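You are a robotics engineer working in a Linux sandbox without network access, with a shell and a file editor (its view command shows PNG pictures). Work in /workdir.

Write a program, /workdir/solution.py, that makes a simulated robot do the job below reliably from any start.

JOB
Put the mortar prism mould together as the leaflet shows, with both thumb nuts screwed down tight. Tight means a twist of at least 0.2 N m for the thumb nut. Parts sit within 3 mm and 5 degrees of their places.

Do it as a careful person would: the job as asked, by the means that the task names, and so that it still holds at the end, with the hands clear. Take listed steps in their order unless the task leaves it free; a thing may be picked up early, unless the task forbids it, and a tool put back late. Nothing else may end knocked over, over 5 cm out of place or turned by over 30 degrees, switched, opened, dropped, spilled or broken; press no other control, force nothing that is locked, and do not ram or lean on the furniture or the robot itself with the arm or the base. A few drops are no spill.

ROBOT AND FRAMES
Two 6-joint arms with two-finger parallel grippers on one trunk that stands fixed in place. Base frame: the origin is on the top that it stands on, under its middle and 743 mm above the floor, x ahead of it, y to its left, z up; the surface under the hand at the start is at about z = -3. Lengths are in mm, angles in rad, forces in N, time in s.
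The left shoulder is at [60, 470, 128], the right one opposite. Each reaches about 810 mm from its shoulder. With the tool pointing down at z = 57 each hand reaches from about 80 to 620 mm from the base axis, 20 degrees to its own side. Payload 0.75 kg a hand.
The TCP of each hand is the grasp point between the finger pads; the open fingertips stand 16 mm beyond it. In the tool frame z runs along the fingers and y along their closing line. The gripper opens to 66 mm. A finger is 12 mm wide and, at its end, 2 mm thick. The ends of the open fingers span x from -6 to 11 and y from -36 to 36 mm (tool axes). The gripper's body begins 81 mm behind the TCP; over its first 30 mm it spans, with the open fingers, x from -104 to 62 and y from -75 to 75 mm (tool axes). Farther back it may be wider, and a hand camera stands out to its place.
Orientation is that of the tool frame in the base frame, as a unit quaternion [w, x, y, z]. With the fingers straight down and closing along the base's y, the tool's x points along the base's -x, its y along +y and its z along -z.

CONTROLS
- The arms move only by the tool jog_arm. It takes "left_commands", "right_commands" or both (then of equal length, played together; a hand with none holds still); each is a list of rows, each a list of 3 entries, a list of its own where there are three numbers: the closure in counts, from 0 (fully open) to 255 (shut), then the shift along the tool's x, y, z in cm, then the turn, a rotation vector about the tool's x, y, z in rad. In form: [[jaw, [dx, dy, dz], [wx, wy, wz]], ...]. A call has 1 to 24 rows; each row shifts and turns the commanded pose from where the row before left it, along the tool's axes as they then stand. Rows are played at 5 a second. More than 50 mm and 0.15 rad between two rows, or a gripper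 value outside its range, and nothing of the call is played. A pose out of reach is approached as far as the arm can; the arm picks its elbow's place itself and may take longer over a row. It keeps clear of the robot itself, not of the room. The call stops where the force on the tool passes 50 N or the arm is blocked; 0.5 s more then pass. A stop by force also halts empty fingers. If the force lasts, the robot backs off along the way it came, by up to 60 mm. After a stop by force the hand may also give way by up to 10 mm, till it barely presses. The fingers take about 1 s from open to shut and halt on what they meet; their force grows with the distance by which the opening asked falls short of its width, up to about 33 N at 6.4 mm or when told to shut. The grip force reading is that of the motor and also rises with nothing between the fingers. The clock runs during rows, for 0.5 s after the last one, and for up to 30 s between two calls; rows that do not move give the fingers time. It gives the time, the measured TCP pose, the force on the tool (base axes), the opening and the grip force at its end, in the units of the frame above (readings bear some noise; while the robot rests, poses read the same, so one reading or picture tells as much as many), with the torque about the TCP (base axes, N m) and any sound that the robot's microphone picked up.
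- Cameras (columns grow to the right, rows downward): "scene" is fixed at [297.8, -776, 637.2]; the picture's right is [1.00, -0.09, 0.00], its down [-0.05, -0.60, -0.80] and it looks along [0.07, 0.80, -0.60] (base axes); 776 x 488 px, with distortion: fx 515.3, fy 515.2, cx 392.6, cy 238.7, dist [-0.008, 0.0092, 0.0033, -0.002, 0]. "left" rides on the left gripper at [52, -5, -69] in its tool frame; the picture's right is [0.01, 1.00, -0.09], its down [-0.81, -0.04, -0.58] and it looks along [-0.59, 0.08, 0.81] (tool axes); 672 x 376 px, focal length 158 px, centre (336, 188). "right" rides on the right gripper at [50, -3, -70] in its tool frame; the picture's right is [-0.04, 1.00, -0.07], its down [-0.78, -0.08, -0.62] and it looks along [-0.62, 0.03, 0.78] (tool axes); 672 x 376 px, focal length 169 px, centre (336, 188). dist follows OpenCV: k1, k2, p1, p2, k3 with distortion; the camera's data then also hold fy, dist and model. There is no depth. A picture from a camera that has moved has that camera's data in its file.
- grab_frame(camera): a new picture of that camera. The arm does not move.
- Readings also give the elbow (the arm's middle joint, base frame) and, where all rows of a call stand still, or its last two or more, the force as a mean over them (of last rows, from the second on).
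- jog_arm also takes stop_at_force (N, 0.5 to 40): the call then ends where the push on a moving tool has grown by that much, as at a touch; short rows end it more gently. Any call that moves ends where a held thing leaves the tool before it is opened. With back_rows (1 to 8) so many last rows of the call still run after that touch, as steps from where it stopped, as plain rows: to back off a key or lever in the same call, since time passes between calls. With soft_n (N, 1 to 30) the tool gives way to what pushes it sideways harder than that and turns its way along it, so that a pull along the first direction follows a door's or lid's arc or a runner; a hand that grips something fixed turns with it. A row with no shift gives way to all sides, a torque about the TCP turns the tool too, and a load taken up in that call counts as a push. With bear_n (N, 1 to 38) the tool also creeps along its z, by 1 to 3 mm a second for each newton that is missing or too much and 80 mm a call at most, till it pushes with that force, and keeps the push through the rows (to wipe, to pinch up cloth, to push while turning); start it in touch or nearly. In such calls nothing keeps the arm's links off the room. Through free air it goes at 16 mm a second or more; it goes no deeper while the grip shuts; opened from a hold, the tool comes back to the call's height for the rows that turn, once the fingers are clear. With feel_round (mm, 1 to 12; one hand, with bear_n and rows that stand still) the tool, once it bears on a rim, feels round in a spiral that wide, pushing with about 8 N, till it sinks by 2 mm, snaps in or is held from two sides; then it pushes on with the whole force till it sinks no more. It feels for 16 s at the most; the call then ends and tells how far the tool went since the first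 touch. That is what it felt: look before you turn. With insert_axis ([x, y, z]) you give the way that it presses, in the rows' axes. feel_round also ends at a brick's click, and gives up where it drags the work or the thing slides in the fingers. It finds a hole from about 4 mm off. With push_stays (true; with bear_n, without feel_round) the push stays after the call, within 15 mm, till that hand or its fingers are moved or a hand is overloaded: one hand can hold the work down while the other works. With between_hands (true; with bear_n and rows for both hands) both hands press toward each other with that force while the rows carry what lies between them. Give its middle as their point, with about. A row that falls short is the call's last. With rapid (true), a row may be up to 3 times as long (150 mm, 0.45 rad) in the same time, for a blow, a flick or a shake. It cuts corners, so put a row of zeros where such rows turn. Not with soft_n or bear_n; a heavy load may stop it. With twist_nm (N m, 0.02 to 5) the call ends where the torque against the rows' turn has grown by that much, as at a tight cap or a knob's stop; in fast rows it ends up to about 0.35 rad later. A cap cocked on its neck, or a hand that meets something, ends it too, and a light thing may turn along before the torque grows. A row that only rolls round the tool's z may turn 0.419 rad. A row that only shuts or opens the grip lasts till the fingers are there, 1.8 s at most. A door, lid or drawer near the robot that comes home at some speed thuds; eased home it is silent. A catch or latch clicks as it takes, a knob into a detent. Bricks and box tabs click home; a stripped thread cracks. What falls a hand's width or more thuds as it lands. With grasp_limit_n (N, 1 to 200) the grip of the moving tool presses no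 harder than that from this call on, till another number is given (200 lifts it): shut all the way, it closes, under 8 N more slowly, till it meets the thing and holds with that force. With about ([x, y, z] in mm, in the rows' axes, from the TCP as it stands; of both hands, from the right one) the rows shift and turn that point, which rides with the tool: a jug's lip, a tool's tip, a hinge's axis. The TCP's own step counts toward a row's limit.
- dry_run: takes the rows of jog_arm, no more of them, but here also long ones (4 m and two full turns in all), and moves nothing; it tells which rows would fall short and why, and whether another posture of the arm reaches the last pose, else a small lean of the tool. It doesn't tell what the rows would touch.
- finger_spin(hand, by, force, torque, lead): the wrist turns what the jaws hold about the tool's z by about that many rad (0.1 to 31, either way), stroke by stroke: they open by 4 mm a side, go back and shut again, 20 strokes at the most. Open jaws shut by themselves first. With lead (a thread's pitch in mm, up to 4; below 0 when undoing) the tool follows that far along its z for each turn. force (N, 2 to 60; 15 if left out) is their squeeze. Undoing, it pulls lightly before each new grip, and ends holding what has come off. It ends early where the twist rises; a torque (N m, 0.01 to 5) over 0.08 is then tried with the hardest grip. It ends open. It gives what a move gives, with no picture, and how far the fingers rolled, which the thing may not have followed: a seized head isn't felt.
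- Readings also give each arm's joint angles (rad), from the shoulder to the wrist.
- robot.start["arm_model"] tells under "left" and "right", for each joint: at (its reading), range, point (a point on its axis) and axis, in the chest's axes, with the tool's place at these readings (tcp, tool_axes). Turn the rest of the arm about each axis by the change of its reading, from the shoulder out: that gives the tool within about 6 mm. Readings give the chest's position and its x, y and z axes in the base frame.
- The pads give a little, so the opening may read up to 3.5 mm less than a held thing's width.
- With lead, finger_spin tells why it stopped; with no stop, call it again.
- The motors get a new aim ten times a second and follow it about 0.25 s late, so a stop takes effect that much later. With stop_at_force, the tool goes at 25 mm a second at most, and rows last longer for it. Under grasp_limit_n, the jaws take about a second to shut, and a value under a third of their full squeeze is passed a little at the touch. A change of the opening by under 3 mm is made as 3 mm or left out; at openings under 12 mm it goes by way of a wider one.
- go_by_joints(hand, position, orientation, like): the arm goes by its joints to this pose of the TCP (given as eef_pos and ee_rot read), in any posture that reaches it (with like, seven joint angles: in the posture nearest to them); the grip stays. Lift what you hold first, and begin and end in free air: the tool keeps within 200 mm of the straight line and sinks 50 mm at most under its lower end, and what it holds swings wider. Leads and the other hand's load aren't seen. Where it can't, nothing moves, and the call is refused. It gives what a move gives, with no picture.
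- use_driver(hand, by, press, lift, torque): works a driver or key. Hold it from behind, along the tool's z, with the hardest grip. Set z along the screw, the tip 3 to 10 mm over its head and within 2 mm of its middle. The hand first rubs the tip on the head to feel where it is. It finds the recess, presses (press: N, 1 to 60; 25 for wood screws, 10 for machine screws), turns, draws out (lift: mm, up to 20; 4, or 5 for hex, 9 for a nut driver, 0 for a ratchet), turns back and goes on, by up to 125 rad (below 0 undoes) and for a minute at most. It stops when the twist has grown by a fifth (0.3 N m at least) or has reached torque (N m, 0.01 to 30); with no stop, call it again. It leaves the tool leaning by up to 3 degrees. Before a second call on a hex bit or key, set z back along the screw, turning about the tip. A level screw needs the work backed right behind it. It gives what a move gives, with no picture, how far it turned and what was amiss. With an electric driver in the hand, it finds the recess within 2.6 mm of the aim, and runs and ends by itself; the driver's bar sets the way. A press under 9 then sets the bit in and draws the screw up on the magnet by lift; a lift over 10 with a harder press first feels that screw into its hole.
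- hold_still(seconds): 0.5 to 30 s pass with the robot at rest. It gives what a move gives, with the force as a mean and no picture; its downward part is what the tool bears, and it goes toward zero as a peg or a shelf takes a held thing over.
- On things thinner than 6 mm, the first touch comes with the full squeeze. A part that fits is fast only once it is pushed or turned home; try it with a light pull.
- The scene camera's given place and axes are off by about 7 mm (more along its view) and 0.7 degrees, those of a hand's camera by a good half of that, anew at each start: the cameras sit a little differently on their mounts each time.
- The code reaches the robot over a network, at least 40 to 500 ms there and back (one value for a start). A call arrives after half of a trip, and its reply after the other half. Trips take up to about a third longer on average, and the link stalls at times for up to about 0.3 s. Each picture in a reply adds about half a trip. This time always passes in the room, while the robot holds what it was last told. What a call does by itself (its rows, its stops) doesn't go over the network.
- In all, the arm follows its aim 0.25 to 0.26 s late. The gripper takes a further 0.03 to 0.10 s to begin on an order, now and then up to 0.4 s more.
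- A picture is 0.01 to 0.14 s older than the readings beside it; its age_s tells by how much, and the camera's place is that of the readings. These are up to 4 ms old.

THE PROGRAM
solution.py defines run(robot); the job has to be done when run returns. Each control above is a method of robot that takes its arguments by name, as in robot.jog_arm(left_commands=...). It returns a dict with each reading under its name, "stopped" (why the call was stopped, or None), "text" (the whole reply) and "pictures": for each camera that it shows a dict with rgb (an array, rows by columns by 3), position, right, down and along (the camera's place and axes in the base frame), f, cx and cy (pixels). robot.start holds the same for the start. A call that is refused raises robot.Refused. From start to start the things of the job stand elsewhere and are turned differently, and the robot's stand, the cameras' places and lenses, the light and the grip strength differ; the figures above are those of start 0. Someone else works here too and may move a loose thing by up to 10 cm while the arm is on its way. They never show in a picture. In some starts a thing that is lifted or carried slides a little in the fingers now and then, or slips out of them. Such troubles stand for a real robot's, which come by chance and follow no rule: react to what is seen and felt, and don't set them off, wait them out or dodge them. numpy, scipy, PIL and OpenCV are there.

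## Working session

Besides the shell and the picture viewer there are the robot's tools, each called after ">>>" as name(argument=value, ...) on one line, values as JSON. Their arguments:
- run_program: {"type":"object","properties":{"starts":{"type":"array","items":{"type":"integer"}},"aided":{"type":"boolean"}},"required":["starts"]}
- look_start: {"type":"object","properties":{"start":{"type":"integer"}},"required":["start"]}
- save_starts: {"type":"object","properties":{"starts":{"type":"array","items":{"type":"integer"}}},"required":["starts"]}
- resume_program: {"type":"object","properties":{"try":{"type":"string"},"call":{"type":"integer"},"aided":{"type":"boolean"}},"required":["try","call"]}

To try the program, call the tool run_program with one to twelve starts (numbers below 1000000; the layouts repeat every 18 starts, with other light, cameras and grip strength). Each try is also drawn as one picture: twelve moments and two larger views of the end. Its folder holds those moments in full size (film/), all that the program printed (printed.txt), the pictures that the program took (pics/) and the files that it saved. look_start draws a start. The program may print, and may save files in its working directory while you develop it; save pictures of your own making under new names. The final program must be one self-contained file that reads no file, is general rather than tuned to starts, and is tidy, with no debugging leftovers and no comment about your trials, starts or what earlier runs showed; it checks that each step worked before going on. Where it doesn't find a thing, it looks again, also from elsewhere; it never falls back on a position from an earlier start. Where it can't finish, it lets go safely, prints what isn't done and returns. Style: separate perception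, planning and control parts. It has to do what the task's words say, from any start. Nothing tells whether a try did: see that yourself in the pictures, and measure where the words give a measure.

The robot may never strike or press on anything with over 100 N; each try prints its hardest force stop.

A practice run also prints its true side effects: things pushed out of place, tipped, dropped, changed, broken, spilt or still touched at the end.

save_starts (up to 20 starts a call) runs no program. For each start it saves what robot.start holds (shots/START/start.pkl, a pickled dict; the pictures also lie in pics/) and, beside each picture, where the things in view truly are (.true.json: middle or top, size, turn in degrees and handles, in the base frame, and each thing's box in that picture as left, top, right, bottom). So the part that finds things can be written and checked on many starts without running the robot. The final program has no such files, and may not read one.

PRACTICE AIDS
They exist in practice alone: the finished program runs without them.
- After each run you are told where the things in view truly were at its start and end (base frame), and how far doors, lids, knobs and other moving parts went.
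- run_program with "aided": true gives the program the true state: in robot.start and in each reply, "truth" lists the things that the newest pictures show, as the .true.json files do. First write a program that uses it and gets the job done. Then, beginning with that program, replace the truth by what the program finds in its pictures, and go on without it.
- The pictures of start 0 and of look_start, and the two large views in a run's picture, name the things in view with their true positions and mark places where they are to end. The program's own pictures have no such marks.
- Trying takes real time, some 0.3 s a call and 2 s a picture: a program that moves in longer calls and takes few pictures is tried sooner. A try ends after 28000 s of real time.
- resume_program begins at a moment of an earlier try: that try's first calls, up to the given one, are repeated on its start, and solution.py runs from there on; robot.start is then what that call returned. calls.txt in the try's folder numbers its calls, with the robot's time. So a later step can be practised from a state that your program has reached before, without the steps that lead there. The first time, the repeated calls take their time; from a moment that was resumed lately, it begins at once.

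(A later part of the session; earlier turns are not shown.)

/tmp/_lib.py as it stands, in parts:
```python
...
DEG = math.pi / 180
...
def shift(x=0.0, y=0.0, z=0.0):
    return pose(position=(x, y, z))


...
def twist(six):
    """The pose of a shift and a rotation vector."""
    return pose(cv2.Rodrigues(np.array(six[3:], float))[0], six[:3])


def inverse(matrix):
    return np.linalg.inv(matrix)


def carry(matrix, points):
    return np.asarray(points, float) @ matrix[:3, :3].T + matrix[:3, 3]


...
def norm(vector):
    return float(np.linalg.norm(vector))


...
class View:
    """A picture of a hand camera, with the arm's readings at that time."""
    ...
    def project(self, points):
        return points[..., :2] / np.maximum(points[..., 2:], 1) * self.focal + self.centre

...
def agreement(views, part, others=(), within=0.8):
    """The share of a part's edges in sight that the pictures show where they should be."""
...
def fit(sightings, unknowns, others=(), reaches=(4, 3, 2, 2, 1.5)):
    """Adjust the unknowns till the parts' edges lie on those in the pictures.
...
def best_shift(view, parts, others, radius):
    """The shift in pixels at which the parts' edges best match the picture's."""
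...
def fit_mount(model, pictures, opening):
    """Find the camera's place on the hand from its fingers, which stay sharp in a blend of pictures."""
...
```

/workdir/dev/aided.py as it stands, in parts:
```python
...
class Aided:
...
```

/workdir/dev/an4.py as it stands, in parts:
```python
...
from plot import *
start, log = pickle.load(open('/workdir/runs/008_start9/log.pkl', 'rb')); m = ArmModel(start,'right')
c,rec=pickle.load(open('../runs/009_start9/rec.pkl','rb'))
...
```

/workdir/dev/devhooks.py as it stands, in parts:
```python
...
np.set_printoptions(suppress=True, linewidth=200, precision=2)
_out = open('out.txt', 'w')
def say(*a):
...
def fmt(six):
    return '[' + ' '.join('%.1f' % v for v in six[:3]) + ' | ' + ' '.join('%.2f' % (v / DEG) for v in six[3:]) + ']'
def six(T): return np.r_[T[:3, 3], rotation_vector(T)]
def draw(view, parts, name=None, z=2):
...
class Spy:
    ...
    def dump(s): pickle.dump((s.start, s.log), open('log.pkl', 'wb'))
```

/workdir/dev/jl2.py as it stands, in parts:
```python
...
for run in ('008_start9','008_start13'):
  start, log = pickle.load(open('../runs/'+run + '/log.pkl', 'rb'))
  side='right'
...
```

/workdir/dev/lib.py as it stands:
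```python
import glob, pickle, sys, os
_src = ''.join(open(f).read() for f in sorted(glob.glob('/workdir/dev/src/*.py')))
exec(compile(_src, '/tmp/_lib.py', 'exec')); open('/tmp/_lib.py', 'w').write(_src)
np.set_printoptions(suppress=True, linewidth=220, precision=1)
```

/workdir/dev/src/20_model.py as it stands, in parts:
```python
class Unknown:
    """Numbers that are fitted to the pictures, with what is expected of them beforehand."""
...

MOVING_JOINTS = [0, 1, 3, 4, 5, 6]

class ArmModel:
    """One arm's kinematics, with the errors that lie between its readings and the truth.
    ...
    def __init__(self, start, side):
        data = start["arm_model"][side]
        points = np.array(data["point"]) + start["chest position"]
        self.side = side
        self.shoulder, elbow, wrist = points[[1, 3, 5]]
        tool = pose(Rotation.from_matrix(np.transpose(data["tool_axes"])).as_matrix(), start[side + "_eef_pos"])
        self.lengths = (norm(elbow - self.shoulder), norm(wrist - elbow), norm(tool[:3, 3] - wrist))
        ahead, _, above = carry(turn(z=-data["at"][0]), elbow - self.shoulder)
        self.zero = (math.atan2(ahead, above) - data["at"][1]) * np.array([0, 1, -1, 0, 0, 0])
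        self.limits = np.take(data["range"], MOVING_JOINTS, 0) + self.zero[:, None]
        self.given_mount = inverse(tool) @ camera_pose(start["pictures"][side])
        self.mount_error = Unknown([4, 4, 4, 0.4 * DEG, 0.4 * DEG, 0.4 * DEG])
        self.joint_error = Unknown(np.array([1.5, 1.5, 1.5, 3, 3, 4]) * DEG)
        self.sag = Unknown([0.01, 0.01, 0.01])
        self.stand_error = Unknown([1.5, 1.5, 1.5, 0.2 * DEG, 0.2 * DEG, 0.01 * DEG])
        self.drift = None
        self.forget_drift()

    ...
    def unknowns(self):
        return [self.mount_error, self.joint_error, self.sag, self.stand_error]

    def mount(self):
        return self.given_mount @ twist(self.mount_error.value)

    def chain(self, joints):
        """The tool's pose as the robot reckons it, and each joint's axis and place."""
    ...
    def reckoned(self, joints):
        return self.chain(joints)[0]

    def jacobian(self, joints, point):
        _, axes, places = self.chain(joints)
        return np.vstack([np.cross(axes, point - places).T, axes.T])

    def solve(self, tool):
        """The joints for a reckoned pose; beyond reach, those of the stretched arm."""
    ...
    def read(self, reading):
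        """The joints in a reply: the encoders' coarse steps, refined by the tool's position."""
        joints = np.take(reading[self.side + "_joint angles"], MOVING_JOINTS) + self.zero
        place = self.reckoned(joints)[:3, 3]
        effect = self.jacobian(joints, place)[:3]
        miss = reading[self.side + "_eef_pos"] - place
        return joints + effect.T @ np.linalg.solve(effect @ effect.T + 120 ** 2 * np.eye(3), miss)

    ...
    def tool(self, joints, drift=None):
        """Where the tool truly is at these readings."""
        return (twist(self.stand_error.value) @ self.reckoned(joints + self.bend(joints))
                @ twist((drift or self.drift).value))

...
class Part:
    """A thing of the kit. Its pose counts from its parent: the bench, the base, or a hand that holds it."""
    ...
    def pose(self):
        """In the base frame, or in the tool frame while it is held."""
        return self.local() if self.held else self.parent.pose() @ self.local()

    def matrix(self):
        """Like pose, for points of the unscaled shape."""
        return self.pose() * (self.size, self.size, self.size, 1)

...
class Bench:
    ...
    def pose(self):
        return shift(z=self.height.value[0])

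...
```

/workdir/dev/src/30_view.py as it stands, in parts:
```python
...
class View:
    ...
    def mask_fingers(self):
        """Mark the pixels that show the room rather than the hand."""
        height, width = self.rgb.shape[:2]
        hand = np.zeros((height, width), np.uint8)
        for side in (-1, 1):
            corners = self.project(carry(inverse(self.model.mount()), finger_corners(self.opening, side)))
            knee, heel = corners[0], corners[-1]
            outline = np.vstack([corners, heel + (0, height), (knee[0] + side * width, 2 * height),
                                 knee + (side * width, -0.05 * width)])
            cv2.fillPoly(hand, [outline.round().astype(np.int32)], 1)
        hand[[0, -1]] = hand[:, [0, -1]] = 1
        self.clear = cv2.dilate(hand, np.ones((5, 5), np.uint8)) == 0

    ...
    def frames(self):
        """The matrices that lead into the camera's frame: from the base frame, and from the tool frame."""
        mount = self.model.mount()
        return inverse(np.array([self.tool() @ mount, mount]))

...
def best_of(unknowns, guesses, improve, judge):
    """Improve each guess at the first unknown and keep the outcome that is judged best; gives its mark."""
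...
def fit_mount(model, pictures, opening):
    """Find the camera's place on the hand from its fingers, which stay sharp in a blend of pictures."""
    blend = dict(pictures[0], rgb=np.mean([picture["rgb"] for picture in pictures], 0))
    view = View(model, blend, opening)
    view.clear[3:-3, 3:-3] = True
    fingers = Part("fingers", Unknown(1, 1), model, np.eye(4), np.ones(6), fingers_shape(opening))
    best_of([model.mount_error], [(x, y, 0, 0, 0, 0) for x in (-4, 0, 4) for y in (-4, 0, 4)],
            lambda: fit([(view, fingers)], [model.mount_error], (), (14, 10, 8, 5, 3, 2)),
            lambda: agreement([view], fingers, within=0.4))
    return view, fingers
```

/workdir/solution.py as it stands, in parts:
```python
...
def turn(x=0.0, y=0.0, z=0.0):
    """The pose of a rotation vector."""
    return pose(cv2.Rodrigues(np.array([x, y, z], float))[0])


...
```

```bash
cd /workdir/dev && cat >> lib.py <<'EOF'
_h = open('/workdir/dev/devhooks.py').read().replace("open('out.txt', 'w')", "sys.stdout"); exec(_h)
def load(run): return pickle.load(open('/workdir/runs/' + run + '/log.pkl', 'rb'))
EOF
cat > an5.py <<'EOF'
from lib import *
ims=[]
for run in ('010_start3','010_start7','010_start9','010_start13'):
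    start,log=load(run); m=ArmModel(start,'right')
    pics=[r['pictures']['right'] for n,k,r in log if n=='grab_frame' and 'right' in r['pictures']][:9]
    v,f=fit_mount(m,pics,66.1); print(run,start['right_gripper_width'],pics[0]['f'],fmt(six(m.given_mount)),fmt(m.mount_error.value),agreement([v],f), m.mount()[:3,3]); ims.append(draw(v,[f],z=2)[250:,250:1100])
    X=[];Y=[]
    A=m.reckoned(m.read(start))
    for n,k,r in log:
        if n=='jog_arm':
            for row in k.get('right_commands',[]): A = A @ twist(np.r_[np.array(row[1]) * 10, row[2]])
            q=m.read(r); _,ax,pl=m.chain(q)
            X.append((m.solve(A)-q)*1e3); Y.append(-m.jacobian(q,pl[4])[:3,:3].T@np.array(r['right_ft_force'])/1e3)
    X=np.c_[np.array(X),np.ones(len(X))];Y=np.array(Y); K=np.linalg.lstsq(X,Y,rcond=None)[0]; print(K.T*1e3,(Y-X@K).std(0),Y.std(0))
cv2.imwrite('/tmp/a.png',np.vstack([np.hstack(ims[:2]),np.hstack(ims[2:])]))
EOF
python3 an5.py
```

```text
010_start3 66.0 162.5 [42.9 -3.3 -64.2 | -26.66 -28.93 96.17] [-7.0 -3.8 -5.1 | -0.07 1.13 -1.31] 0.6811052494621301 [ 49.91  -9.33 -66.09]
[[  45.11    2.66    0.09   27.65    5.03    6.8  -102.64]
 [  34.48  172.57   41.92   -5.82  -52.13    1.06 -273.15]
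 [  -1.99   34.39  141.44   -2.74  112.84    0.36  173.65]] [0.23 0.41 0.43] [0.29 2.07 1.43]
010_start7 66.0 179.9 [54.6 3.6 -68.5 | -28.77 -29.54 87.28] [-1.8 1.2 -9.1 | -0.10 -0.12 0.24] 0.8941272174725767 [ 59.14   1.85 -76.45]
[[  17.3     0.87   -0.32   20.89    4.44    0.75  120.85]
 [  22.41  174.15   34.21    6.66  -56.95   -5.81  278.02]
 [   2.62   44.99  136.6     3.81  121.46    3.68 -235.74]] [0.22 0.44 0.63] [0.24 2.8  1.23]
010_start9 66.1 171.4 [55.7 10.1 -69.9 | -28.54 -26.42 84.42] [-0.2 3.4 -3.0 | 0.08 -0.31 0.29] 0.9088224656269198 [ 54.62   9.95 -74.31]
[[  38.36    8.33    5.08   22.99   20.99   -5.26   -9.46]
 [ -18.79  117.28   15.29  -30.19  -37.74   15.09 -678.34]
 [ -44.11   45.26  112.68  -21.2    58.91    3.51 -107.85]] [0.26 0.65 0.66] [0.45 1.23 1.39]
010_start13 65.9 173.3 [49.6 5.8 -69.4 | -26.23 -32.36 90.13] [-2.0 -1.4 -2.8 | -0.06 -0.10 0.21] 0.9000544826515385 [ 52.54   4.05 -70.9 ]
[[  33.09    4.51   -6.78   12.92   -7.45    2.48  121.96]
 [  14.13  122.14   12.28   -9.42  -83.72   23.57 -481.95]
 [   0.22   52.85  112.38  -35.32   74.67    5.11 -395.96]] [0.29 0.67 0.67] [0.35 1.45 1.37]
```

View /tmp/a.png

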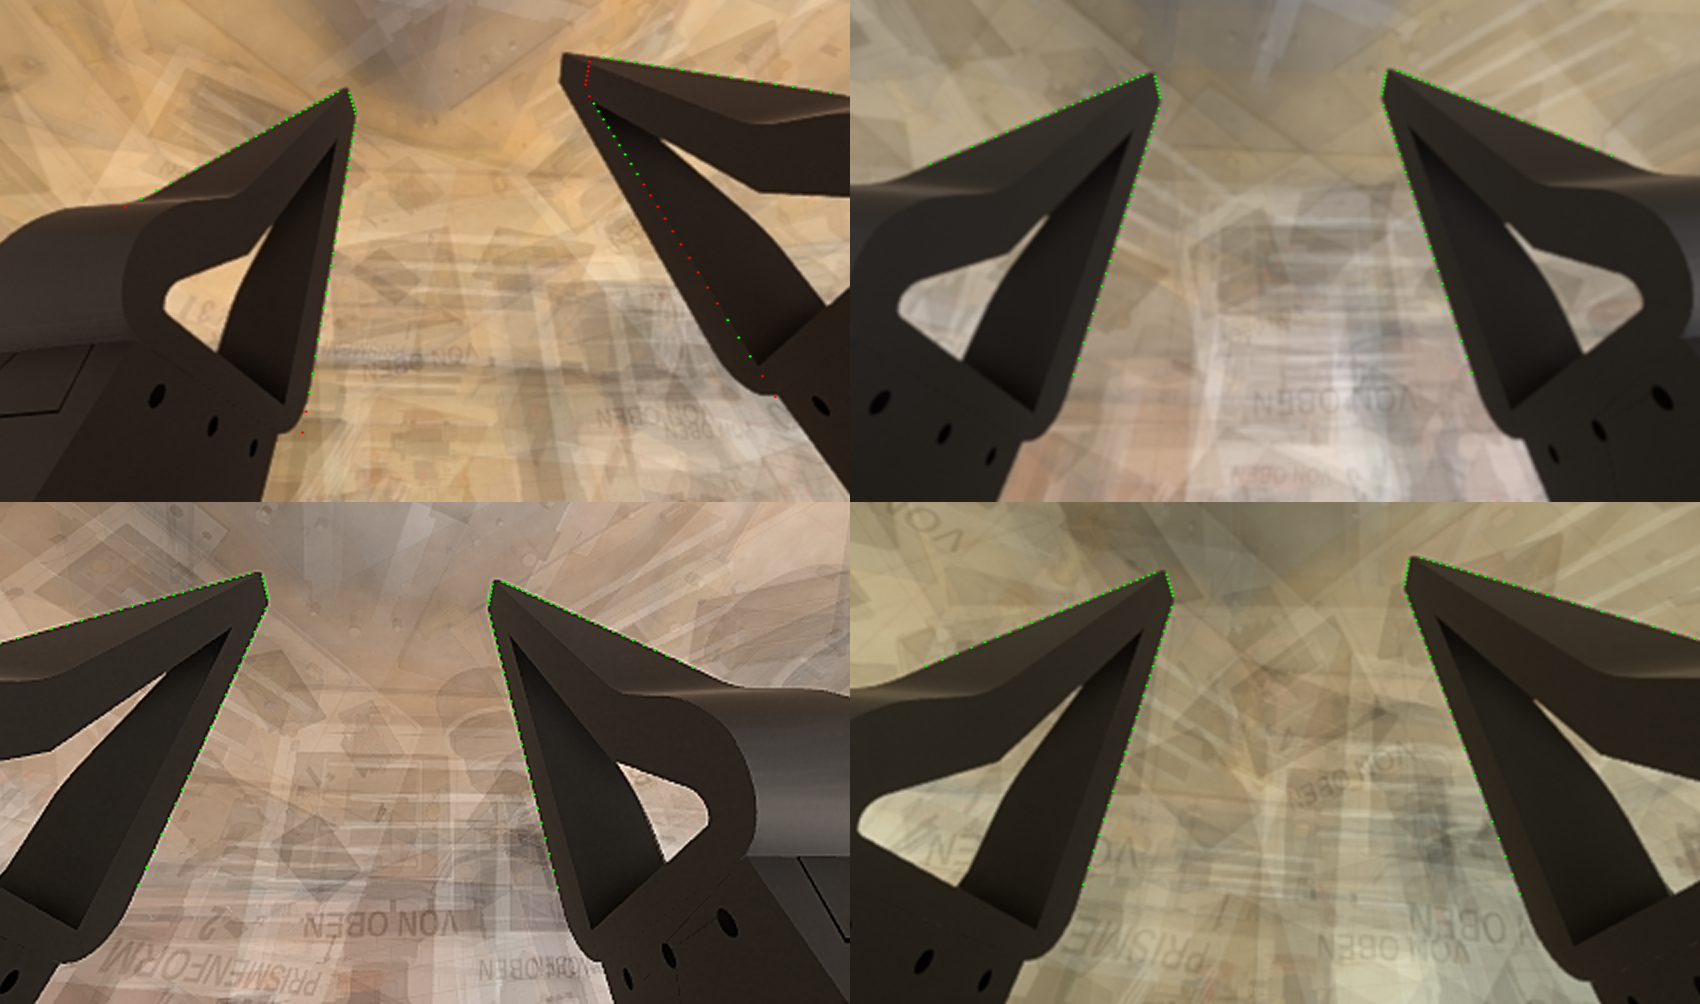

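```bash
cd /workdir/dev && python3 - <<'EOF'
s=open('src/20_model.py').read()
s=s.replace('''        self.mount_error = Unknown([4, 4, 4, 0.4 * DEG''','''        self.lens_error = Unknown(LENS)
        self.mount_error = Unknown([4, 4, 7, 0.4 * DEG''').replace("return [self.mount_error,","return [self.lens_error, self.mount_error,").replace("MOVING_JOINTS = [","LENS = [0.02, 2, 2]\nMOVING_JOINTS = [")
open('src/20_model.py','w').write(s)
s=open('src/30_view.py').read()
s=s.replace('''        return inverse(np.array([self.tool() @ mount, mount]))''','''        zoom, u, v = self.model.lens_error.value
        lens = pose([[1 + zoom, 0, u / self.focal], [0, 1 + zoom, v / self.focal], [0, 0, 1]])
        return lens @ inverse(np.array([self.tool() @ mount, mount]))''').replace("carry(inverse(self.model.mount()), finger_corners","carry(self.frames()[1], finger_corners")
s=s.replace('''    best_of([model.mount_error], [(x, y, 0, 0, 0, 0) for x in (-4, 0, 4) for y in (-4, 0, 4)],''','''    best_of([model.mount_error], itertools.product((-5, 0, 5), (-5, 0, 5), (-12, 0, 12), [0], [0], [0]),''')
open('src/30_view.py','w').write(s)
EOF
cat >> lib.py <<'EOF'
class Replay:
    Refused = KeyError
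    def __init__(s, run): s.start, s.log = load(run); s.n = 0; s.last = s.start
    def __getattr__(s, name):
        def call(**k):
            if name == 'grab_frame':
                while s.log[s.n][0] != name: s.n += 1
            elif s.log[s.n][0] != name: return s.last
            s.last = s.log[s.n][2]; s.n += 1; return s.last
        return call
EOF
cat > an6.py <<'EOF'
from lib import *
import lib
exec(open('aided.py').read())
_say=say
say=lambda *a: a[0].startswith('   ') or _say(*a)
for run in ('010_start3','010_start7','010_start9','010_start13'):
  for L in ([1e-6]*3,[.03,1e-6,1e-6],[.03,2,2]):
    LENS[:]=L
    W=Aided(Replay(run),['right']); print('   LENS',W.arms['right'].model.lens_error.value*(100,1,1), np.mean([agreement([v],p,W.parts,.4) for v,p in W.sight]))
EOF
time python3 an6.py | grep -v mount
```

```text
right scale 1.044744639328693 1.05 0.0018994846376011083 z [1.17] 0.0 joint [ 0.3   0.66 -0.34 -0.11 -1.39  0.41] sag [-3.85  3.88  4.2 ] [-0.1 0.0 -0.3 | -0.19 -0.01 -0.00] [-2.3 -1.8 -16.9 | -0.33 -0.14 0.02]
   LENS [0. 0. 0.] 0.37557141643226666
right scale 1.0440921182410237 1.05 0.0019037924111718829 z [1.61] 0.0 joint [ 0.31  0.46 -0.27 -0.09 -1.36  0.43] sag [-2.76  4.08  4.28] [-0.0 0.0 -0.3 | -0.16 -0.04 -0.00] [-2.2 -1.8 -17.3 | -0.30 -0.17 0.02]
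   LENS [0.37 0.   0.  ] 0.3788927906525248
right scale 1.0442109105541384 1.05 0.0019128315873280265 z [2.47] 0.0 joint [ 0.32  0.06 -0.21 -0.1  -1.1   0.43] sag [-0.75  0.45  2.58] [-0.1 0.0 -0.3 | -0.15 -0.01 -0.00] [-2.2 -1.5 -17.6 | -0.61 -0.13 0.02]
   LENS [0.86 0.14 1.59] 0.38235492085275075
right scale 0.9418407605278606 0.95 0.001628969530431278 z [4.18] -2.0 joint [-0.29 -0.1  -0.22  1.14  0.35  1.31] sag [ 3.25 -3.04 -3.8 ] [0.0 0.0 -0.4 | -0.08 -0.22 0.00] [-2.4 1.0 -8.7 | -0.21 0.18 0.23]
   LENS [0. 0. 0.] 0.3262544665878603
right scale 0.940917174525372 0.95 0.0016569153339824338 z [3.77] -2.0 joint [-0.27 -0.46 -0.14  1.13  0.4   1.35] sag [ 5.72 -1.73 -2.69] [0.1 0.1 -0.4 | -0.02 -0.16 0.00] [-2.4 1.1 -9.3 | -0.18 0.19 0.23]
   LENS [0.58 0.   0.  ] 0.33047486561992345
right scale 0.9407682354509249 0.95 0.0016549937635775738 z [3.03] -2.0 joint [-0.24 -0.71  0.07  1.14  0.37  1.35] sag [ 7.16 -2.86 -1.94] [0.1 0.1 -0.4 | -0.04 -0.13 0.00] [-2.2 1.3 -9.6 | -0.41 0.22 0.27]
   LENS [0.92 0.44 1.25] 0.3299506391885294
right scale 1.0692966534236006 1.075 0.002076474315167406 z [-2.65] -6.0 joint [-1.2  -0.17 -0.09  3.51  1.29  1.52] sag [-1.05  3.81 -0.23] [0.1 -0.1 -0.0 | -0.14 0.14 -0.00] [-0.4 3.1 -2.8 | -0.15 -0.19 0.29]
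   LENS [ 0. -0. -0.] 0.3660864059899615
right scale 1.0683817446249366 1.075 0.0020902876642518568 z [-1.88] -6.0 joint [-1.2  -0.55 -0.05  3.49  1.46  1.57] sag [1.25 3.15 0.23] [0.2 -0.0 -0.1 | -0.05 0.13 0.00] [-0.4 3.2 -3.6 | -0.10 -0.18 0.27]
   LENS [ 0.79 -0.   -0.  ] 0.36633247305594896
right scale 1.0684161669908294 1.075 0.002115134537859126 z [-1.86] -6.0 joint [-1.2  -0.49 -0.09  3.48  1.48  1.57] sag [1.04 3.13 0.21] [0.1 -0.0 -0.1 | -0.04 0.13 -0.00] [-0.5 3.2 -3.5 | -0.07 -0.18 0.26]
   LENS [ 0.7  -0.14 -0.18] 0.36529390009570084
right scale 1.033654885693435 1.0392857142857144 0.0018180873553592543 z [1.54] -2.0 joint [ 0.12 -0.32  0.2   0.59 -1.36 -4.67] sag [ 1.67 -0.02 -0.57] [-0.1 -0.0 -0.3 | -0.19 0.05 -0.00] [-2.2 -1.5 -2.4 | -0.14 0.03 0.23]
   LENS [ 0.  0. -0.] 0.32467473953039294
right scale 1.03249176814842 1.0392857142857144 0.0018191489009570275 z [1.47] -2.0 joint [ 0.18 -0.65  0.3   0.54 -1.31 -4.54] sag [ 4.21  0.15 -0.61] [-0.1 0.0 -0.3 | -0.12 0.05 -0.00] [-2.2 -1.5 -2.9 | -0.11 0.05 0.25]
   LENS [ 0.63 -0.    0.  ] 0.3288524629285582
right scale 1.0320213029259278 1.0392857142857144 0.0018392385706691803 z [1.67] -2.0 joint [ 0.19 -0.75  0.27  0.51 -1.21 -4.49] sag [ 4.53  0.04 -0.75] [-0.1 0.0 -0.3 | -0.10 0.05 -0.00] [-2.4 -1.4 -3.0 | -0.25 0.05 0.22]
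   LENS [ 0.78 -0.21  0.69] 0.32796736280074196
real	0m28.130s
user	0m29.364s
sys	0m0.199s
```

```bash
cd /workdir/dev && python3 - <<'EOF'
s=open('src/20_model.py').read()
s=s.replace('''        self.lens_error = Unknown(LENS)
''','').replace("[4, 4, 7,","[4, 4, 9,").replace("return [self.lens_error, self.mount_error,","return [self.mount_error,").replace("LENS = [0.02, 2, 2]\n","")
open('src/20_model.py','w').write(s)
s=open('src/30_view.py').read()
s=s.replace('''        zoom, u, v = self.model.lens_error.value
        lens = pose([[1 + zoom, 0, u / self.focal], [0, 1 + zoom, v / self.focal], [0, 0, 1]])
        return lens @ inverse(''','''        return inverse(''').replace("(-12, 0, 12)","(-20, -10, 0, 10, 20)")
open('src/30_view.py','w').write(s)
EOF
python3 - <<'EOF'
import json,glob
for s in range(18):
    T={}
    for f in sorted(glob.glob(f'/workdir/shots/{s}/pics/*.true.json')):
        d=json.load(open(f)); d=d if isinstance(d,list) else d.get('things',d)
        for t in d: T[(t['name'],tuple(t['centre']))]=t
    if s==0:
        for t in T.values(): print(t)
    print(s,' | '.join('%s %s %d'%(t['name'].split()[-1][:4],[int(x) for x in t['centre'][:2]],t['yaw']) + (' %s'%[int(x) for x in t['size']] if t['name']=='leaflet' else '') for t in sorted(T.values(),key=lambda t:t['name'])))
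EOF
```

```text
{'name': 'mould base', 'centre': [349.0, 54.0, 13.0], 'size': [267.0, 181.0, 30.0], 'yaw': -178.0, 'tilt': 0, 'foot_top_z': [-3.0, 28.0], 'box': [308, 208, 450, 276]}
{'name': 'end plate', 'centre': [373.0, -175.0, 16.0], 'size': [43.0, 164.0, 38.0], 'yaw': -91.0, 'tilt': 0, 'foot_top_z': [-3.0, 36.0], 'box': [349, 299, 448, 337]}
{'name': 'end plate', 'centre': [384.0, -351.0, 16.0], 'size': [43.0, 164.0, 38.0], 'yaw': 61.0, 'tilt': 0, 'foot_top_z': [-3.0, 36.0], 'box': [359, 389, 476, 454]}
{'name': 'mould divider', 'centre': [294.0, 315.0, 25.0], 'size': [157.0, 10.0, 38.0], 'yaw': 5.0, 'tilt': 0, 'foot_top_z': [6.0, 44.0], 'box': [312, 158, 366, 171]}
{'name': 'mould divider', 'centre': [298.0, 271.0, 25.0], 'size': [157.0, 10.0, 38.0], 'yaw': 5.0, 'tilt': 0, 'foot_top_z': [6.0, 44.0], 'box': [312, 167, 381, 181]}
{'name': 'mould divider', 'centre': [301.0, 228.0, 25.0], 'size': [157.0, 10.0, 38.0], 'yaw': 5.0, 'tilt': 0, 'foot_top_z': [6.0, 44.0], 'box': [313, 175, 384, 192]}
{'name': 'mould divider', 'centre': [305.0, 184.0, 25.0], 'size': [157.0, 10.0, 38.0], 'yaw': 5.0, 'tilt': 0, 'foot_top_z': [6.0, 44.0], 'box': [314, 186, 388, 208]}
{'name': 'thumb nut', 'centre': [250.0, 405.0, 10.0], 'size': [26.0, 26.0, 49.0], 'yaw': 94.0, 'tilt': 86, 'foot_top_z': [-5.0, 24.0], 'box': [322, 148, 333, 161]}
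{'name': 'thumb nut', 'centre': [290.0, 360.0, 14.0], 'size': [26.0, 26.0, 49.0], 'yaw': 90.0, 'tilt': 98, 'foot_top_z': [-3.0, 30.0], 'box': [338, 154, 349, 159]}
{'name': 'leaflet', 'centre': [689.0, -99.0, 140.0], 'size': [452.0, 207.0, 285.0], 'yaw': -84.0, 'tilt': 0, 'foot_top_z': [-3.0, 283.0], 'box': [472, 87, 751, 397]}
0 plat [373, -175] -91 | plat [384, -351] 61 | leaf [689, -99] -84 [452, 207, 285] | base [349, 54] -178 | divi [294, 315] 5 | divi [298, 271] 5 | divi [301, 228] 5 | divi [305, 184] 5 | nut [250, 405] 94 | nut [290, 360] 90
1 plat [279, -360] 82 | plat [238, -498] 177 | leaf [646, -167] -95 [390, 179, 246] | base [365, -118] -176 | divi [264, 204] -3 | divi [273, 157] -3 | divi [259, 109] -3 | divi [257, 61] -3 | nut [533, 73] -16 | nut [278, 19] -117
2 plat [334, -202] -111 | plat [263, -392] -159 | leaf [649, 74] -88 [428, 196, 270] | base [275, 34] 8 | divi [279, 339] 2 | divi [281, 293] 2 | divi [283, 248] 2 | divi [284, 203] 2 | nut [478, 46] 170 | nut [488, 188] -116
3 plat [352, -238] -96 | plat [347, -408] 132 | leaf [689, 110] -82 [410, 188, 259] | base [370, 0] 169 | divi [313, 348] 3 | divi [315, 300] 3 | divi [318, 252] 3 | divi [320, 203] 3 | nut [502, 275] -27 | nut [539, 382] -109
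4 plat [378, -326] -45 | plat [403, -203] -108 | leaf [684, 193] -82 [398, 183, 251] | base [228, 39] -173 | divi [302, 396] 5 | divi [306, 353] 5 | divi [309, 310] 5 | divi [313, 268] 5 | nut [475, 157] -69 | nut [517, 356] -49
5 plat [392, -238] -17 | plat [150, -265] -21 | leaf [592, -122] -98 [408, 187, 258] | base [243, -6] 85 | divi [327, 367] -5 | divi [323, 319] -5 | divi [319, 271] -5 | divi [315, 223] -5 | nut [423, 27] 95 | nut [540, 421] -142
6 plat [193, -268] 61 | plat [332, -429] -103 | leaf [686, -170] -79 [394, 181, 249] | base [389, -25] -20 | divi [322, 276] 2 | divi [323, 232] 2 | divi [325, 189] 2 | divi [326, 145] 2 | nut [237, 340] 132 | nut [431, 360] -163
7 plat [366, -302] -105 | plat [205, -437] 178 | leaf [643, -139] -87 [406, 186, 257] | base [344, -39] -38 | divi [229, 271] 5 | divi [228, 228] 5 | divi [232, 184] 5 | divi [236, 140] 5 | nut [384, 297] -21 | nut [251, 340] 34
8 plat [335, -291] -86 | plat [352, -382] -50 | leaf [663, -16] -83 [413, 189, 261] | base [310, -62] -37 | divi [306, 283] 0 | divi [311, 236] 0 | divi [311, 190] 0 | divi [311, 145] 0 | nut [519, 174] -132 | nut [383, 337] 8
9 plat [261, -304] 97 | plat [268, -402] -86 | leaf [630, 33] -87 [411, 189, 260] | base [314, -98] 85 | divi [224, 273] 2 | divi [232, 225] 2 | divi [228, 174] 2 | divi [230, 125] 2 | nut [401, 84] 8 | nut [180, 304] 65
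10 plat [400, -176] 110 | plat [159, -232] -166 | leaf [659, -60] -99 [413, 189, 261] | base [291, 0] 178 | divi [304, 350] -3 | divi [302, 304] -3 | divi [299, 258] -3 | divi [297, 211] -3 | nut [229, 423] 83 | nut [509, 249] -2
11 plat [207, -253] -113 | plat [362, -289] -59 | leaf [573, -26] -83 [413, 190, 261] | base [163, -27] -92 | divi [190, 293] 1 | divi [191, 249] 1 | divi [192, 205] 1 | divi [193, 161] 1 | nut [276, 365] 61 | nut [366, 229] 0
12 plat [357, -385] -83 | plat [264, -519] -52 | leaf [668, -157] -77 [454, 208, 287] | base [408, -160] -87 | divi [302, 212] 2 | divi [304, 164] 2 | divi [306, 116] 2 | divi [308, 69] 2 | nut [183, 330] 35 | nut [576, 133] 27
13 plat [246, -352] -73 | plat [372, -435] 105 | leaf [587, -106] -87 [451, 207, 285] | base [356, -118] 90 | divi [212, 229] 3 | divi [214, 181] 3 | divi [217, 134] 3 | divi [220, 86] 3 | nut [371, 84] 98 | nut [366, 176] 125
14 plat [479, -145] -43 | plat [337, -269] 133 | leaf [698, 81] -85 [395, 181, 250] | base [227, 18] 77 | divi [287, 361] 7 | divi [292, 318] 7 | divi [296, 276] 7 | divi [301, 233] 7 | nut [475, 303] -7 | nut [438, 209] -77
15 plat [504, -34] 39 | plat [210, -348] -147 | leaf [674, -72] -88 [401, 184, 253] | base [194, -84] 97 | divi [278, 318] 2 | divi [287, 274] 1 | divi [288, 229] 1 | divi [289, 185] 1 | nut [488, 283] 41 | nut [289, 382] 99
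16 plat [442, -191] -56 | plat [268, -259] -175 | leaf [607, 141] -95 [396, 182, 250] | base [225, 64] -169 | divi [301, 385] 1 | divi [301, 339] 1 | divi [302, 294] 1 | divi [314, 247] 1 | nut [481, 430] 144 | nut [453, -10] 135
17 plat [238, -155] 107 | plat [208, -365] 6 | leaf [657, -39] -88 [423, 194, 267] | base [348, 23] -39 | divi [319, 357] -5 | divi [311, 313] -5 | divi [307, 270] -5 | divi [303, 226] -5 | nut [446, 411] -123 | nut [499, 248] -138
```

```bash
cd /workdir/dev && python3 - <<'EOF'
from lib import *
np.set_printoptions(precision=3)
for s in range(18):
    st=pickle.load(open(f'/workdir/shots/{s}/start.pkl','rb'))
    print(s,*[(st[k+'_eef_pos'],ArmModel(st,k).read(st),round(ArmModel(st,k).zero[1],4)) for k in ('left','right')])
start,log=load('010_start9'); print(log[0][2]['text'], len(log[0][1]['left_commands']))
EOF
```

```text
0 ([302.1, 290.4, 322.7], array([ 0.015, -0.285,  1.553, -0.41 ,  2.29 ,  0.635]), np.float64(0.1516)) ([347.4, -52.7, 206.6], array([0.967, 0.796, 0.558, 0.002, 1.812, 0.96 ]), np.float64(0.1958))
1 ([343.9, 79.1, 238.7], array([-0.07 , -0.776,  2.152, -0.933,  2.573,  0.935]), np.float64(-0.7655)) ([397.2, -341.0, 228.7], array([0.365, 0.216, 1.35 , 0.002, 1.599, 0.361]), np.float64(0.1958))
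2 ([309.8, 171.2, 278.8], array([ 0.047, -0.566,  1.953, -0.594,  2.47 ,  0.869]), np.float64(-0.1999)) ([348.0, -47.9, 203.1], array([0.972, 0.819, 0.531, 0.002, 1.818, 0.962]), np.float64(0.1959))
3 ([376.8, 276.7, 234.5], array([-0.12 , -0.097,  1.695, -0.402,  1.938,  0.545]), np.float64(0.0628)) ([339.1, -88.5, 210.1], array([0.938, 0.627, 0.829, 0.002, 1.71 , 0.929]), np.float64(0.1959))
4 ([314.5, 311.8, 230.5], array([-0.003, -0.233,  1.834, -0.376,  1.906,  0.553]), np.float64(0.1885)) ([394.3, -468.8, 201.9], array([ 0.004,  0.131,  1.539, -0.001,  1.492, -0.005]), np.float64(0.1961))
5 ([347.8, 275.7, 235.6], array([-0.065, -0.192,  1.788, -0.421,  1.975,  0.592]), np.float64(0.0898)) ([286.3, -3.2, 204.1], array([1.119, 0.871, 0.434, 0.002, 1.86 , 1.107]), np.float64(0.1958))
6 ([365.1, 201.9, 205.9], array([-0.108, -0.28 ,  1.983, -0.533,  2.066,  0.714]), np.float64(-0.1227)) ([333.7, -109.9, 204.3], array([0.92 , 0.541, 0.984, 0.001, 1.642, 0.909]), np.float64(0.1959))
7 ([345.7, 234.3, 209.8], array([-0.06 , -0.273,  1.964, -0.483,  2.007,  0.684]), np.float64(-0.0037)) ([339.2, -90.9, 233.6], array([0.935, 0.634, 0.739, 0.002, 1.792, 0.927]), np.float64(0.1958))
8 ([298.6, 190.2, 267.6], array([ 0.092, -0.541,  1.989, -0.543,  2.405,  0.86 ]), np.float64(-0.0931)) ([274.1, -82.7, 203.3], array([1.065, 0.503, 1.045, 0.002, 1.618, 1.054]), np.float64(0.196))
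9 ([329.3, 127.3, 245.3], array([-0.012, -0.637,  2.106, -0.708,  2.461,  0.899]), np.float64(-0.421)) ([335.1, -104.0, 205.0], array([ 0.926,  0.562,  0.949, -0.   ,  1.654,  0.92 ]), np.float64(0.1958))
10 ([354.7, 301.9, 291.1], array([-0.089, -0.118,  1.51 , -0.375,  2.081,  0.515]), np.float64(0.1166)) ([343.4, -68.7, 205.2], array([0.955, 0.713, 0.706, 0.002, 1.749, 0.944]), np.float64(0.1958))
11 ([296.2, 195.3, 307.2], array([ 0.078, -0.534,  1.825, -0.548,  2.516,  0.857]), np.float64(-0.1033)) ([348.4, -40.6, 202.3], array([0.979, 0.859, 0.462, 0.002, 1.846, 0.969]), np.float64(0.1958))
12 ([344.7, 73.0, 244.0], array([-0.077, -0.808,  2.131, -0.993,  2.608,  0.941]), np.float64(-0.8367)) ([281.2, -215.4, 318.1], array([ 0.856,  0.18 ,  1.09 , -0.001,  1.892,  0.852]), np.float64(0.196))
13 ([333.7, 114.0, 208.8], array([-0.016, -0.654,  2.247, -0.743,  2.379,  0.908]), np.float64(-0.4823)) ([315.2, -159.3, 271.4], array([0.883, 0.375, 1.   , 0.   , 1.788, 0.878]), np.float64(0.1958))
14 ([426.3, 339.3, 229.4], array([-0.136,  0.162,  1.418, -0.256,  1.757,  0.339]), np.float64(0.1293)) ([348.8, -37.1, 205.1], array([0.982, 0.889, 0.4  , 0.002, 1.879, 0.97 ]), np.float64(0.1958))
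15 ([302.3, 183.6, 292.2], array([ 0.069, -0.552,  1.896, -0.567,  2.49 ,  0.866]), np.float64(-0.143)) ([338.8, -90.4, 206.0], array([0.937, 0.618, 0.858, 0.002, 1.691, 0.925]), np.float64(0.1958))
16 ([337.0, 247.8, 236.0], array([-0.039, -0.28 ,  1.874, -0.464,  2.074,  0.672]), np.float64(0.0418)) ([347.5, -43.2, 208.0], array([0.977, 0.852, 0.456, 0.003, 1.86 , 0.965]), np.float64(0.196))
17 ([355.1, 219.9, 203.1], array([-0.083, -0.27 ,  1.986, -0.505,  2.015,  0.7  ]), np.float64(-0.0581)) ([349.7, -26.6, 201.0], array([0.991, 0.963, 0.275, 0.002, 1.929, 0.981]), np.float64(0.1958))
t: 2.5
left_eef_pos: [350.7, 205.3, 297.8]
left_ee_rot: [0.03, -0.26, 0.949, 0.177]
left_ft_force: [-10.6, 11.8, -10.3]
left_moment: [-0.32, -0.19, -0.21]
left_gripper_width: 66.1
left_finger_force: 0.0
left_joint angles: [0.845, 0.374, 0.0, 0.859, -0.257, 2.189, 1.258]
left_elbow: [169.9, 347.0, 385.9]
left hand out of reach, approached as far as the arm can: row 9 (row 9: joint 5 at its end (1 is at the shoulder); short by 5.0 mm and 0.035 rad)
right_eef_pos: [335.2, -104.1, 205.0]
right_ee_rot: [-0.006, -0.003, 1.0, -0.01]
right_ft_force: [-0.1, 0.4, 0.4]
right_moment: [-0.03, 0.08, -0.01]
right_gripper_width: 66.1
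right_finger_force: 0.0
right_joint angles: [0.927, 0.367, 0.0, 1.145, -0.002, 1.653, 0.92]
right_elbow: [157.9, -339.9, 386.9]
left joints allow a turn about the tool's z of: [4.189, -1.745]
chest position: [0.0, -0.0, 128.0]
chest axes: [[1.0, 0.0, 0.0], [0.0, 1.0, 0.0], [0.0, 0.0, 1.0]] 21
```

```bash
cd /workdir/dev && python3 - <<'EOF'
s=open('src/20_model.py').read()
s=s.replace('''        ahead, _, above = carry(turn(z=-data["at"][0]), elbow - self.shoulder)
''','''        mirror = np.sign(data["axis"][0][2])
        ahead, _, above = carry(turn(z=-mirror * data["at"][0]), elbow - self.shoulder)
        self.signs = np.array([mirror, 1, 1, mirror, 1, mirror])
''').replace('''MOVING_JOINTS) + self.zero
''','''MOVING_JOINTS) * self.signs + self.zero
''')
open('src/20_model.py','w').write(s)
EOF
python3 - <<'EOF'
from lib import *
np.set_printoptions(precision=3)
start,log=load('010_start9'); m=ArmModel(start,'left')
for r in (start,log[0][2]):
    w, x, y, z = r['left_ee_rot']; print(m.read(r), m.solve(pose(Rotation.from_quat([x, y, z, w]).as_matrix(), r['left_eef_pos'])))
EOF
cat dims.py; ls ../runs/005_start7; sed -n '/^def run/,$p' ../runs/005_start7/solution.py
```

```text
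[-0.904  0.492  0.921 -0.002  1.753 -0.899] [-0.904  0.492  0.921 -0.001  1.753 -0.898]
[-0.844  0.57   0.664  0.257  2.189 -1.258] [-0.844  0.569  0.665  0.257  2.188 -1.259]
from fit0 import *
def bundle(fn,D,s,views,Xs,fixed,reaches=(4,3,3,2.5,2,2,2,1.5,1.5,1.5,1.5),cam=False):
    D=dict(D);keys=[k for k in D if k not in fixed];nk=len(keys)+3
    for reach in reaches:
        sh=fn(**scaled(D,s));shs=[fn(**scaled({**D,k:D[k]+.01},s)) for k in keys]
        S=np.eye(nk)*.5;b=np.zeros(nk);st=[];qs=[]
        if not cam: S[-3:,-3:]=np.eye(3)*1e9
        for v,X in zip(views,Xs):
            k,P,u,t=v.visible(sh,X);m,n,w=v.search(u,t,reach);C=app(X,P);r=((u-m)*n).sum(1);ww=w/(1+(r/(.4*reach))**2)**2
            g=np.c_[n,-(n*C[:,:2]).sum(1)/C[:,2]]*v.f/C[:,2:];J=np.c_[g,np.cross(C,g)];eye=inv(X)[:3,3]
            K=np.array([(((s2.edges(eye)[0][k]-P)/.01)@X[:3,:3].T*g).sum(1) for s2 in shs]).T
            K=np.c_[K,n,(n*C[:,:2]).sum(1)/C[:,2]]
            Hi=np.linalg.inv((J*ww[:,None]).T@J+np.diag([.01]*3+[100]*3));B=(J*ww[:,None]).T@K;a=J.T@(ww*r)
            S+=(K*ww[:,None]).T@K-B.T@Hi@B;b+=K.T@(ww*r)-B.T@Hi@a;st.append((Hi,B,a));qs.append((w*(abs(r)<.7)).mean())
        d=-np.linalg.solve(S,b)
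        for k,x in zip(keys,d):D[k]+=x
        for v in views: v.c=v.c+d[-3:-1];v.f+=d[-1]
        Xs=[twist(-Hi@(a+B@d))@X for X,(Hi,B,a) in zip(Xs,st)]
    print(len(views),'q %.2f'%np.mean(qs),', '.join(f'{k}={v:.2f}' for k,v in D.items()),views[0].c,round(views[0].f,1))
    return D,Xs
if __name__=='__main__':
  for kind,fn,D,fixed in(('base',base,BASE,['W']),('plate',plate,PLATE,['W']),('div',div,DIV,['L'])):
    for run in ['005_start18','005_start9','005_start7']:
        st,P=load(run);s=[t for t in st['truth'] if t['name']=='mould base'][0]['size'][0]/280;M=masks(P)
        res=[r for r in pickle.load(open(f'/workdir/dev/fit_{run}.pkl','rb')) if r[2]==kind and r[4]>.5]
        V=[View(P[r[0]]['pic'],M[P[r[0]]['side']]) for r in res]
        D2,Xs=bundle(fn,D,s,V,[r[3] for r in res],fixed)
        sh=fn(**scaled(D2,s));Xs=[v.fit([(sh,X)])[0]@X for v,X in zip(V,Xs)]
        D2,Xs=bundle(fn,D2,s,V,Xs,fixed)
        pass
calls.txt
film
film.png
log.pkl
pics
printed.txt
solution.py
def run(robot):
    np.set_printoptions(suppress=True,linewidth=200)
    Arm.show=lambda s:s.r['stopped'] and print(s.r['stopped'])
    LOG.append(('start',None,None,None,robot.start))
    T=robot.start['truth']; get=lambda n:[t for t in T if t['name']==n]
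    base=get('mould base')[0]; bc=np.array(base['centre']); a=np.radians(base['yaw']); bx=np.array([np.cos(a),np.sin(a),0]); s=base['size'][0]/280
    rng=np.random.default_rng(0)
    arms={k:(Arm(robot,k),Kin(robot.start,k)) for k in('left','right')}
    for k,sg in(('left',1),('right',-1)):
        A,K=arms[k]; gojoint(A,K,[300,sg*420,250],down())
    for k,sg in(('left',1),('right',-1)):
        A,K=arms[k]
        for jaw in (0,60,120,170,215,255,0):
            A.jaw=jaw; A.jog([[jaw,[0,0,0],[0,0,0]]]*3); A.pic(); print(jaw,A.r[k+'_gripper_width'])
        def view(c,z,yaw,off=15,pitch=0):
            R=down(yaw,pitch); p=np.array([c[0],c[1],z])-down(yaw)[:,0]*off
            if gojoint(A,K,p,R): A.pic()
        y0=-50*sg
        for yaw in (-120,-60,0,60,120): view(bc+[-20,40*sg,0],200,y0+yaw,0)
        for e in(-1,1):
            c=bc+bx*e*110*s
            for yaw in (-135,-90,-45,0,45,90,135)[::e]: view(c,75+rng.uniform(0,20),y0+yaw)
        for t in (get('end plate') if k=='right' else get('thumb nut')+get('mould divider')[1:2]):
            gojoint(A,K,A.cp*[1,1,0]+[0,0,130],A.cR)
            if t['centre'][0]>430: continue
            for yaw in (-135,-90,-45,0,45,90,135): view(t['centre'],t['foot_top_z'][0]+85+rng.uniform(0,15),y0+yaw)
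        gojoint(A,K,A.cp*[1,1,0]+[0,0,130],A.cR)
        gojoint(A,K,[300,sg*420,250],down())
    dump()
```

```bash
cd /workdir/dev && cat data.py; cat > nut0.py <<'EOF'
from lib import *
import data, json
S=[]
for s in range(18):
    T=[t for f in glob.glob(f'/workdir/shots/{s}/pics/*.true.json') for t in (lambda d: d if isinstance(d,list) else d.get('things',d))(json.load(open(f)))]
    sc=[t for t in T if t['name']=='mould base'][0]['size'][0]/280
    S.append(np.concatenate([np.array([t for t in T if t['name']==n][0]['size'])/sc for n in ('thumb nut','mould divider','end plate','mould base')]))
print(np.mean(S,0))
ims=[];keep=[]
for run in ['005_start18','005_start9','005_start7']:
    st,P=data.load(run); sc=[t for t in st['truth'] if t['name']=='mould base'][0]['size'][0]/280
    m=ArmModel(st,'left'); pics=[p['pic'] for p in P if p['side']=='left'][7:]
    fit_mount(m,pics[:12],66.1)
    for pic in pics:
        v=View(m,pic,66.1)
        for t in st['truth']:
            if t['name']=='thumb nut' and norm(v.tool()[:2,3]-t['centre'][:2])<30:
                c=np.array(t['centre']); best=None
                for yaw in np.arange(4)*90+t['yaw']:
                    n=Part('thumb nut',Unknown(1,sc),Bench(),shift(*c)@shift(z=3)@turn(z=yaw*DEG)@turn(y=88*DEG)@shift(z=-25.7*sc),[8,8,8,.2,.2,.001])
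                    d=best_shift(v,[n],[],30); F=v.frames()[0]; z=carry(F,c)[2]
                    n.anchor=shift(*inverse(F)[:3,:3]@np.r_[d*z/v.focal,0])@n.anchor
                    fit([(v,n)],[n.error],(),(8,6,6,4,3,2,2)); a=agreement([v],n)
                    if best is None or a>best[0]: best=(a,n)
                a,n=best; keep.append((v,n,a)); u=v.project(carry(v.frames()[0]@n.matrix(),(0,0,27)))
                im=cv2.getRectSubPix(draw(v,[n],z=3),(260,260),tuple(u*3)); cv2.putText(im,'%.2f'%a,(0,15),0,.5,(0,0,0)); ims.append(im)
ims+= [ims[0]*0]*(-len(ims)%7); cv2.imwrite('/tmp/a.png',np.vstack([np.hstack(ims[i:i+7]) for i in range(0,len(ims),7)]))
pickle.dump(keep,open('/tmp/nuts.pkl','wb'))
EOF
python3 nut0.py
```

```text
import pickle,numpy as np,cv2
def load(run):
    L=pickle.load(open(f'/workdir/runs/{run}/log.pkl','rb')); out=[]; last=L[0][4]
    for kind,side,rows,k,r in L:
        if kind=='pic': out.append(dict(side=side,pic=r['pictures'][side],r=last))
        else: last=r
    return L[0][4],out
[ 27.2   27.2   51.45 165.08  10.03  40.02  45.01 172.02  40.02 280.   190.11  31.91]
```

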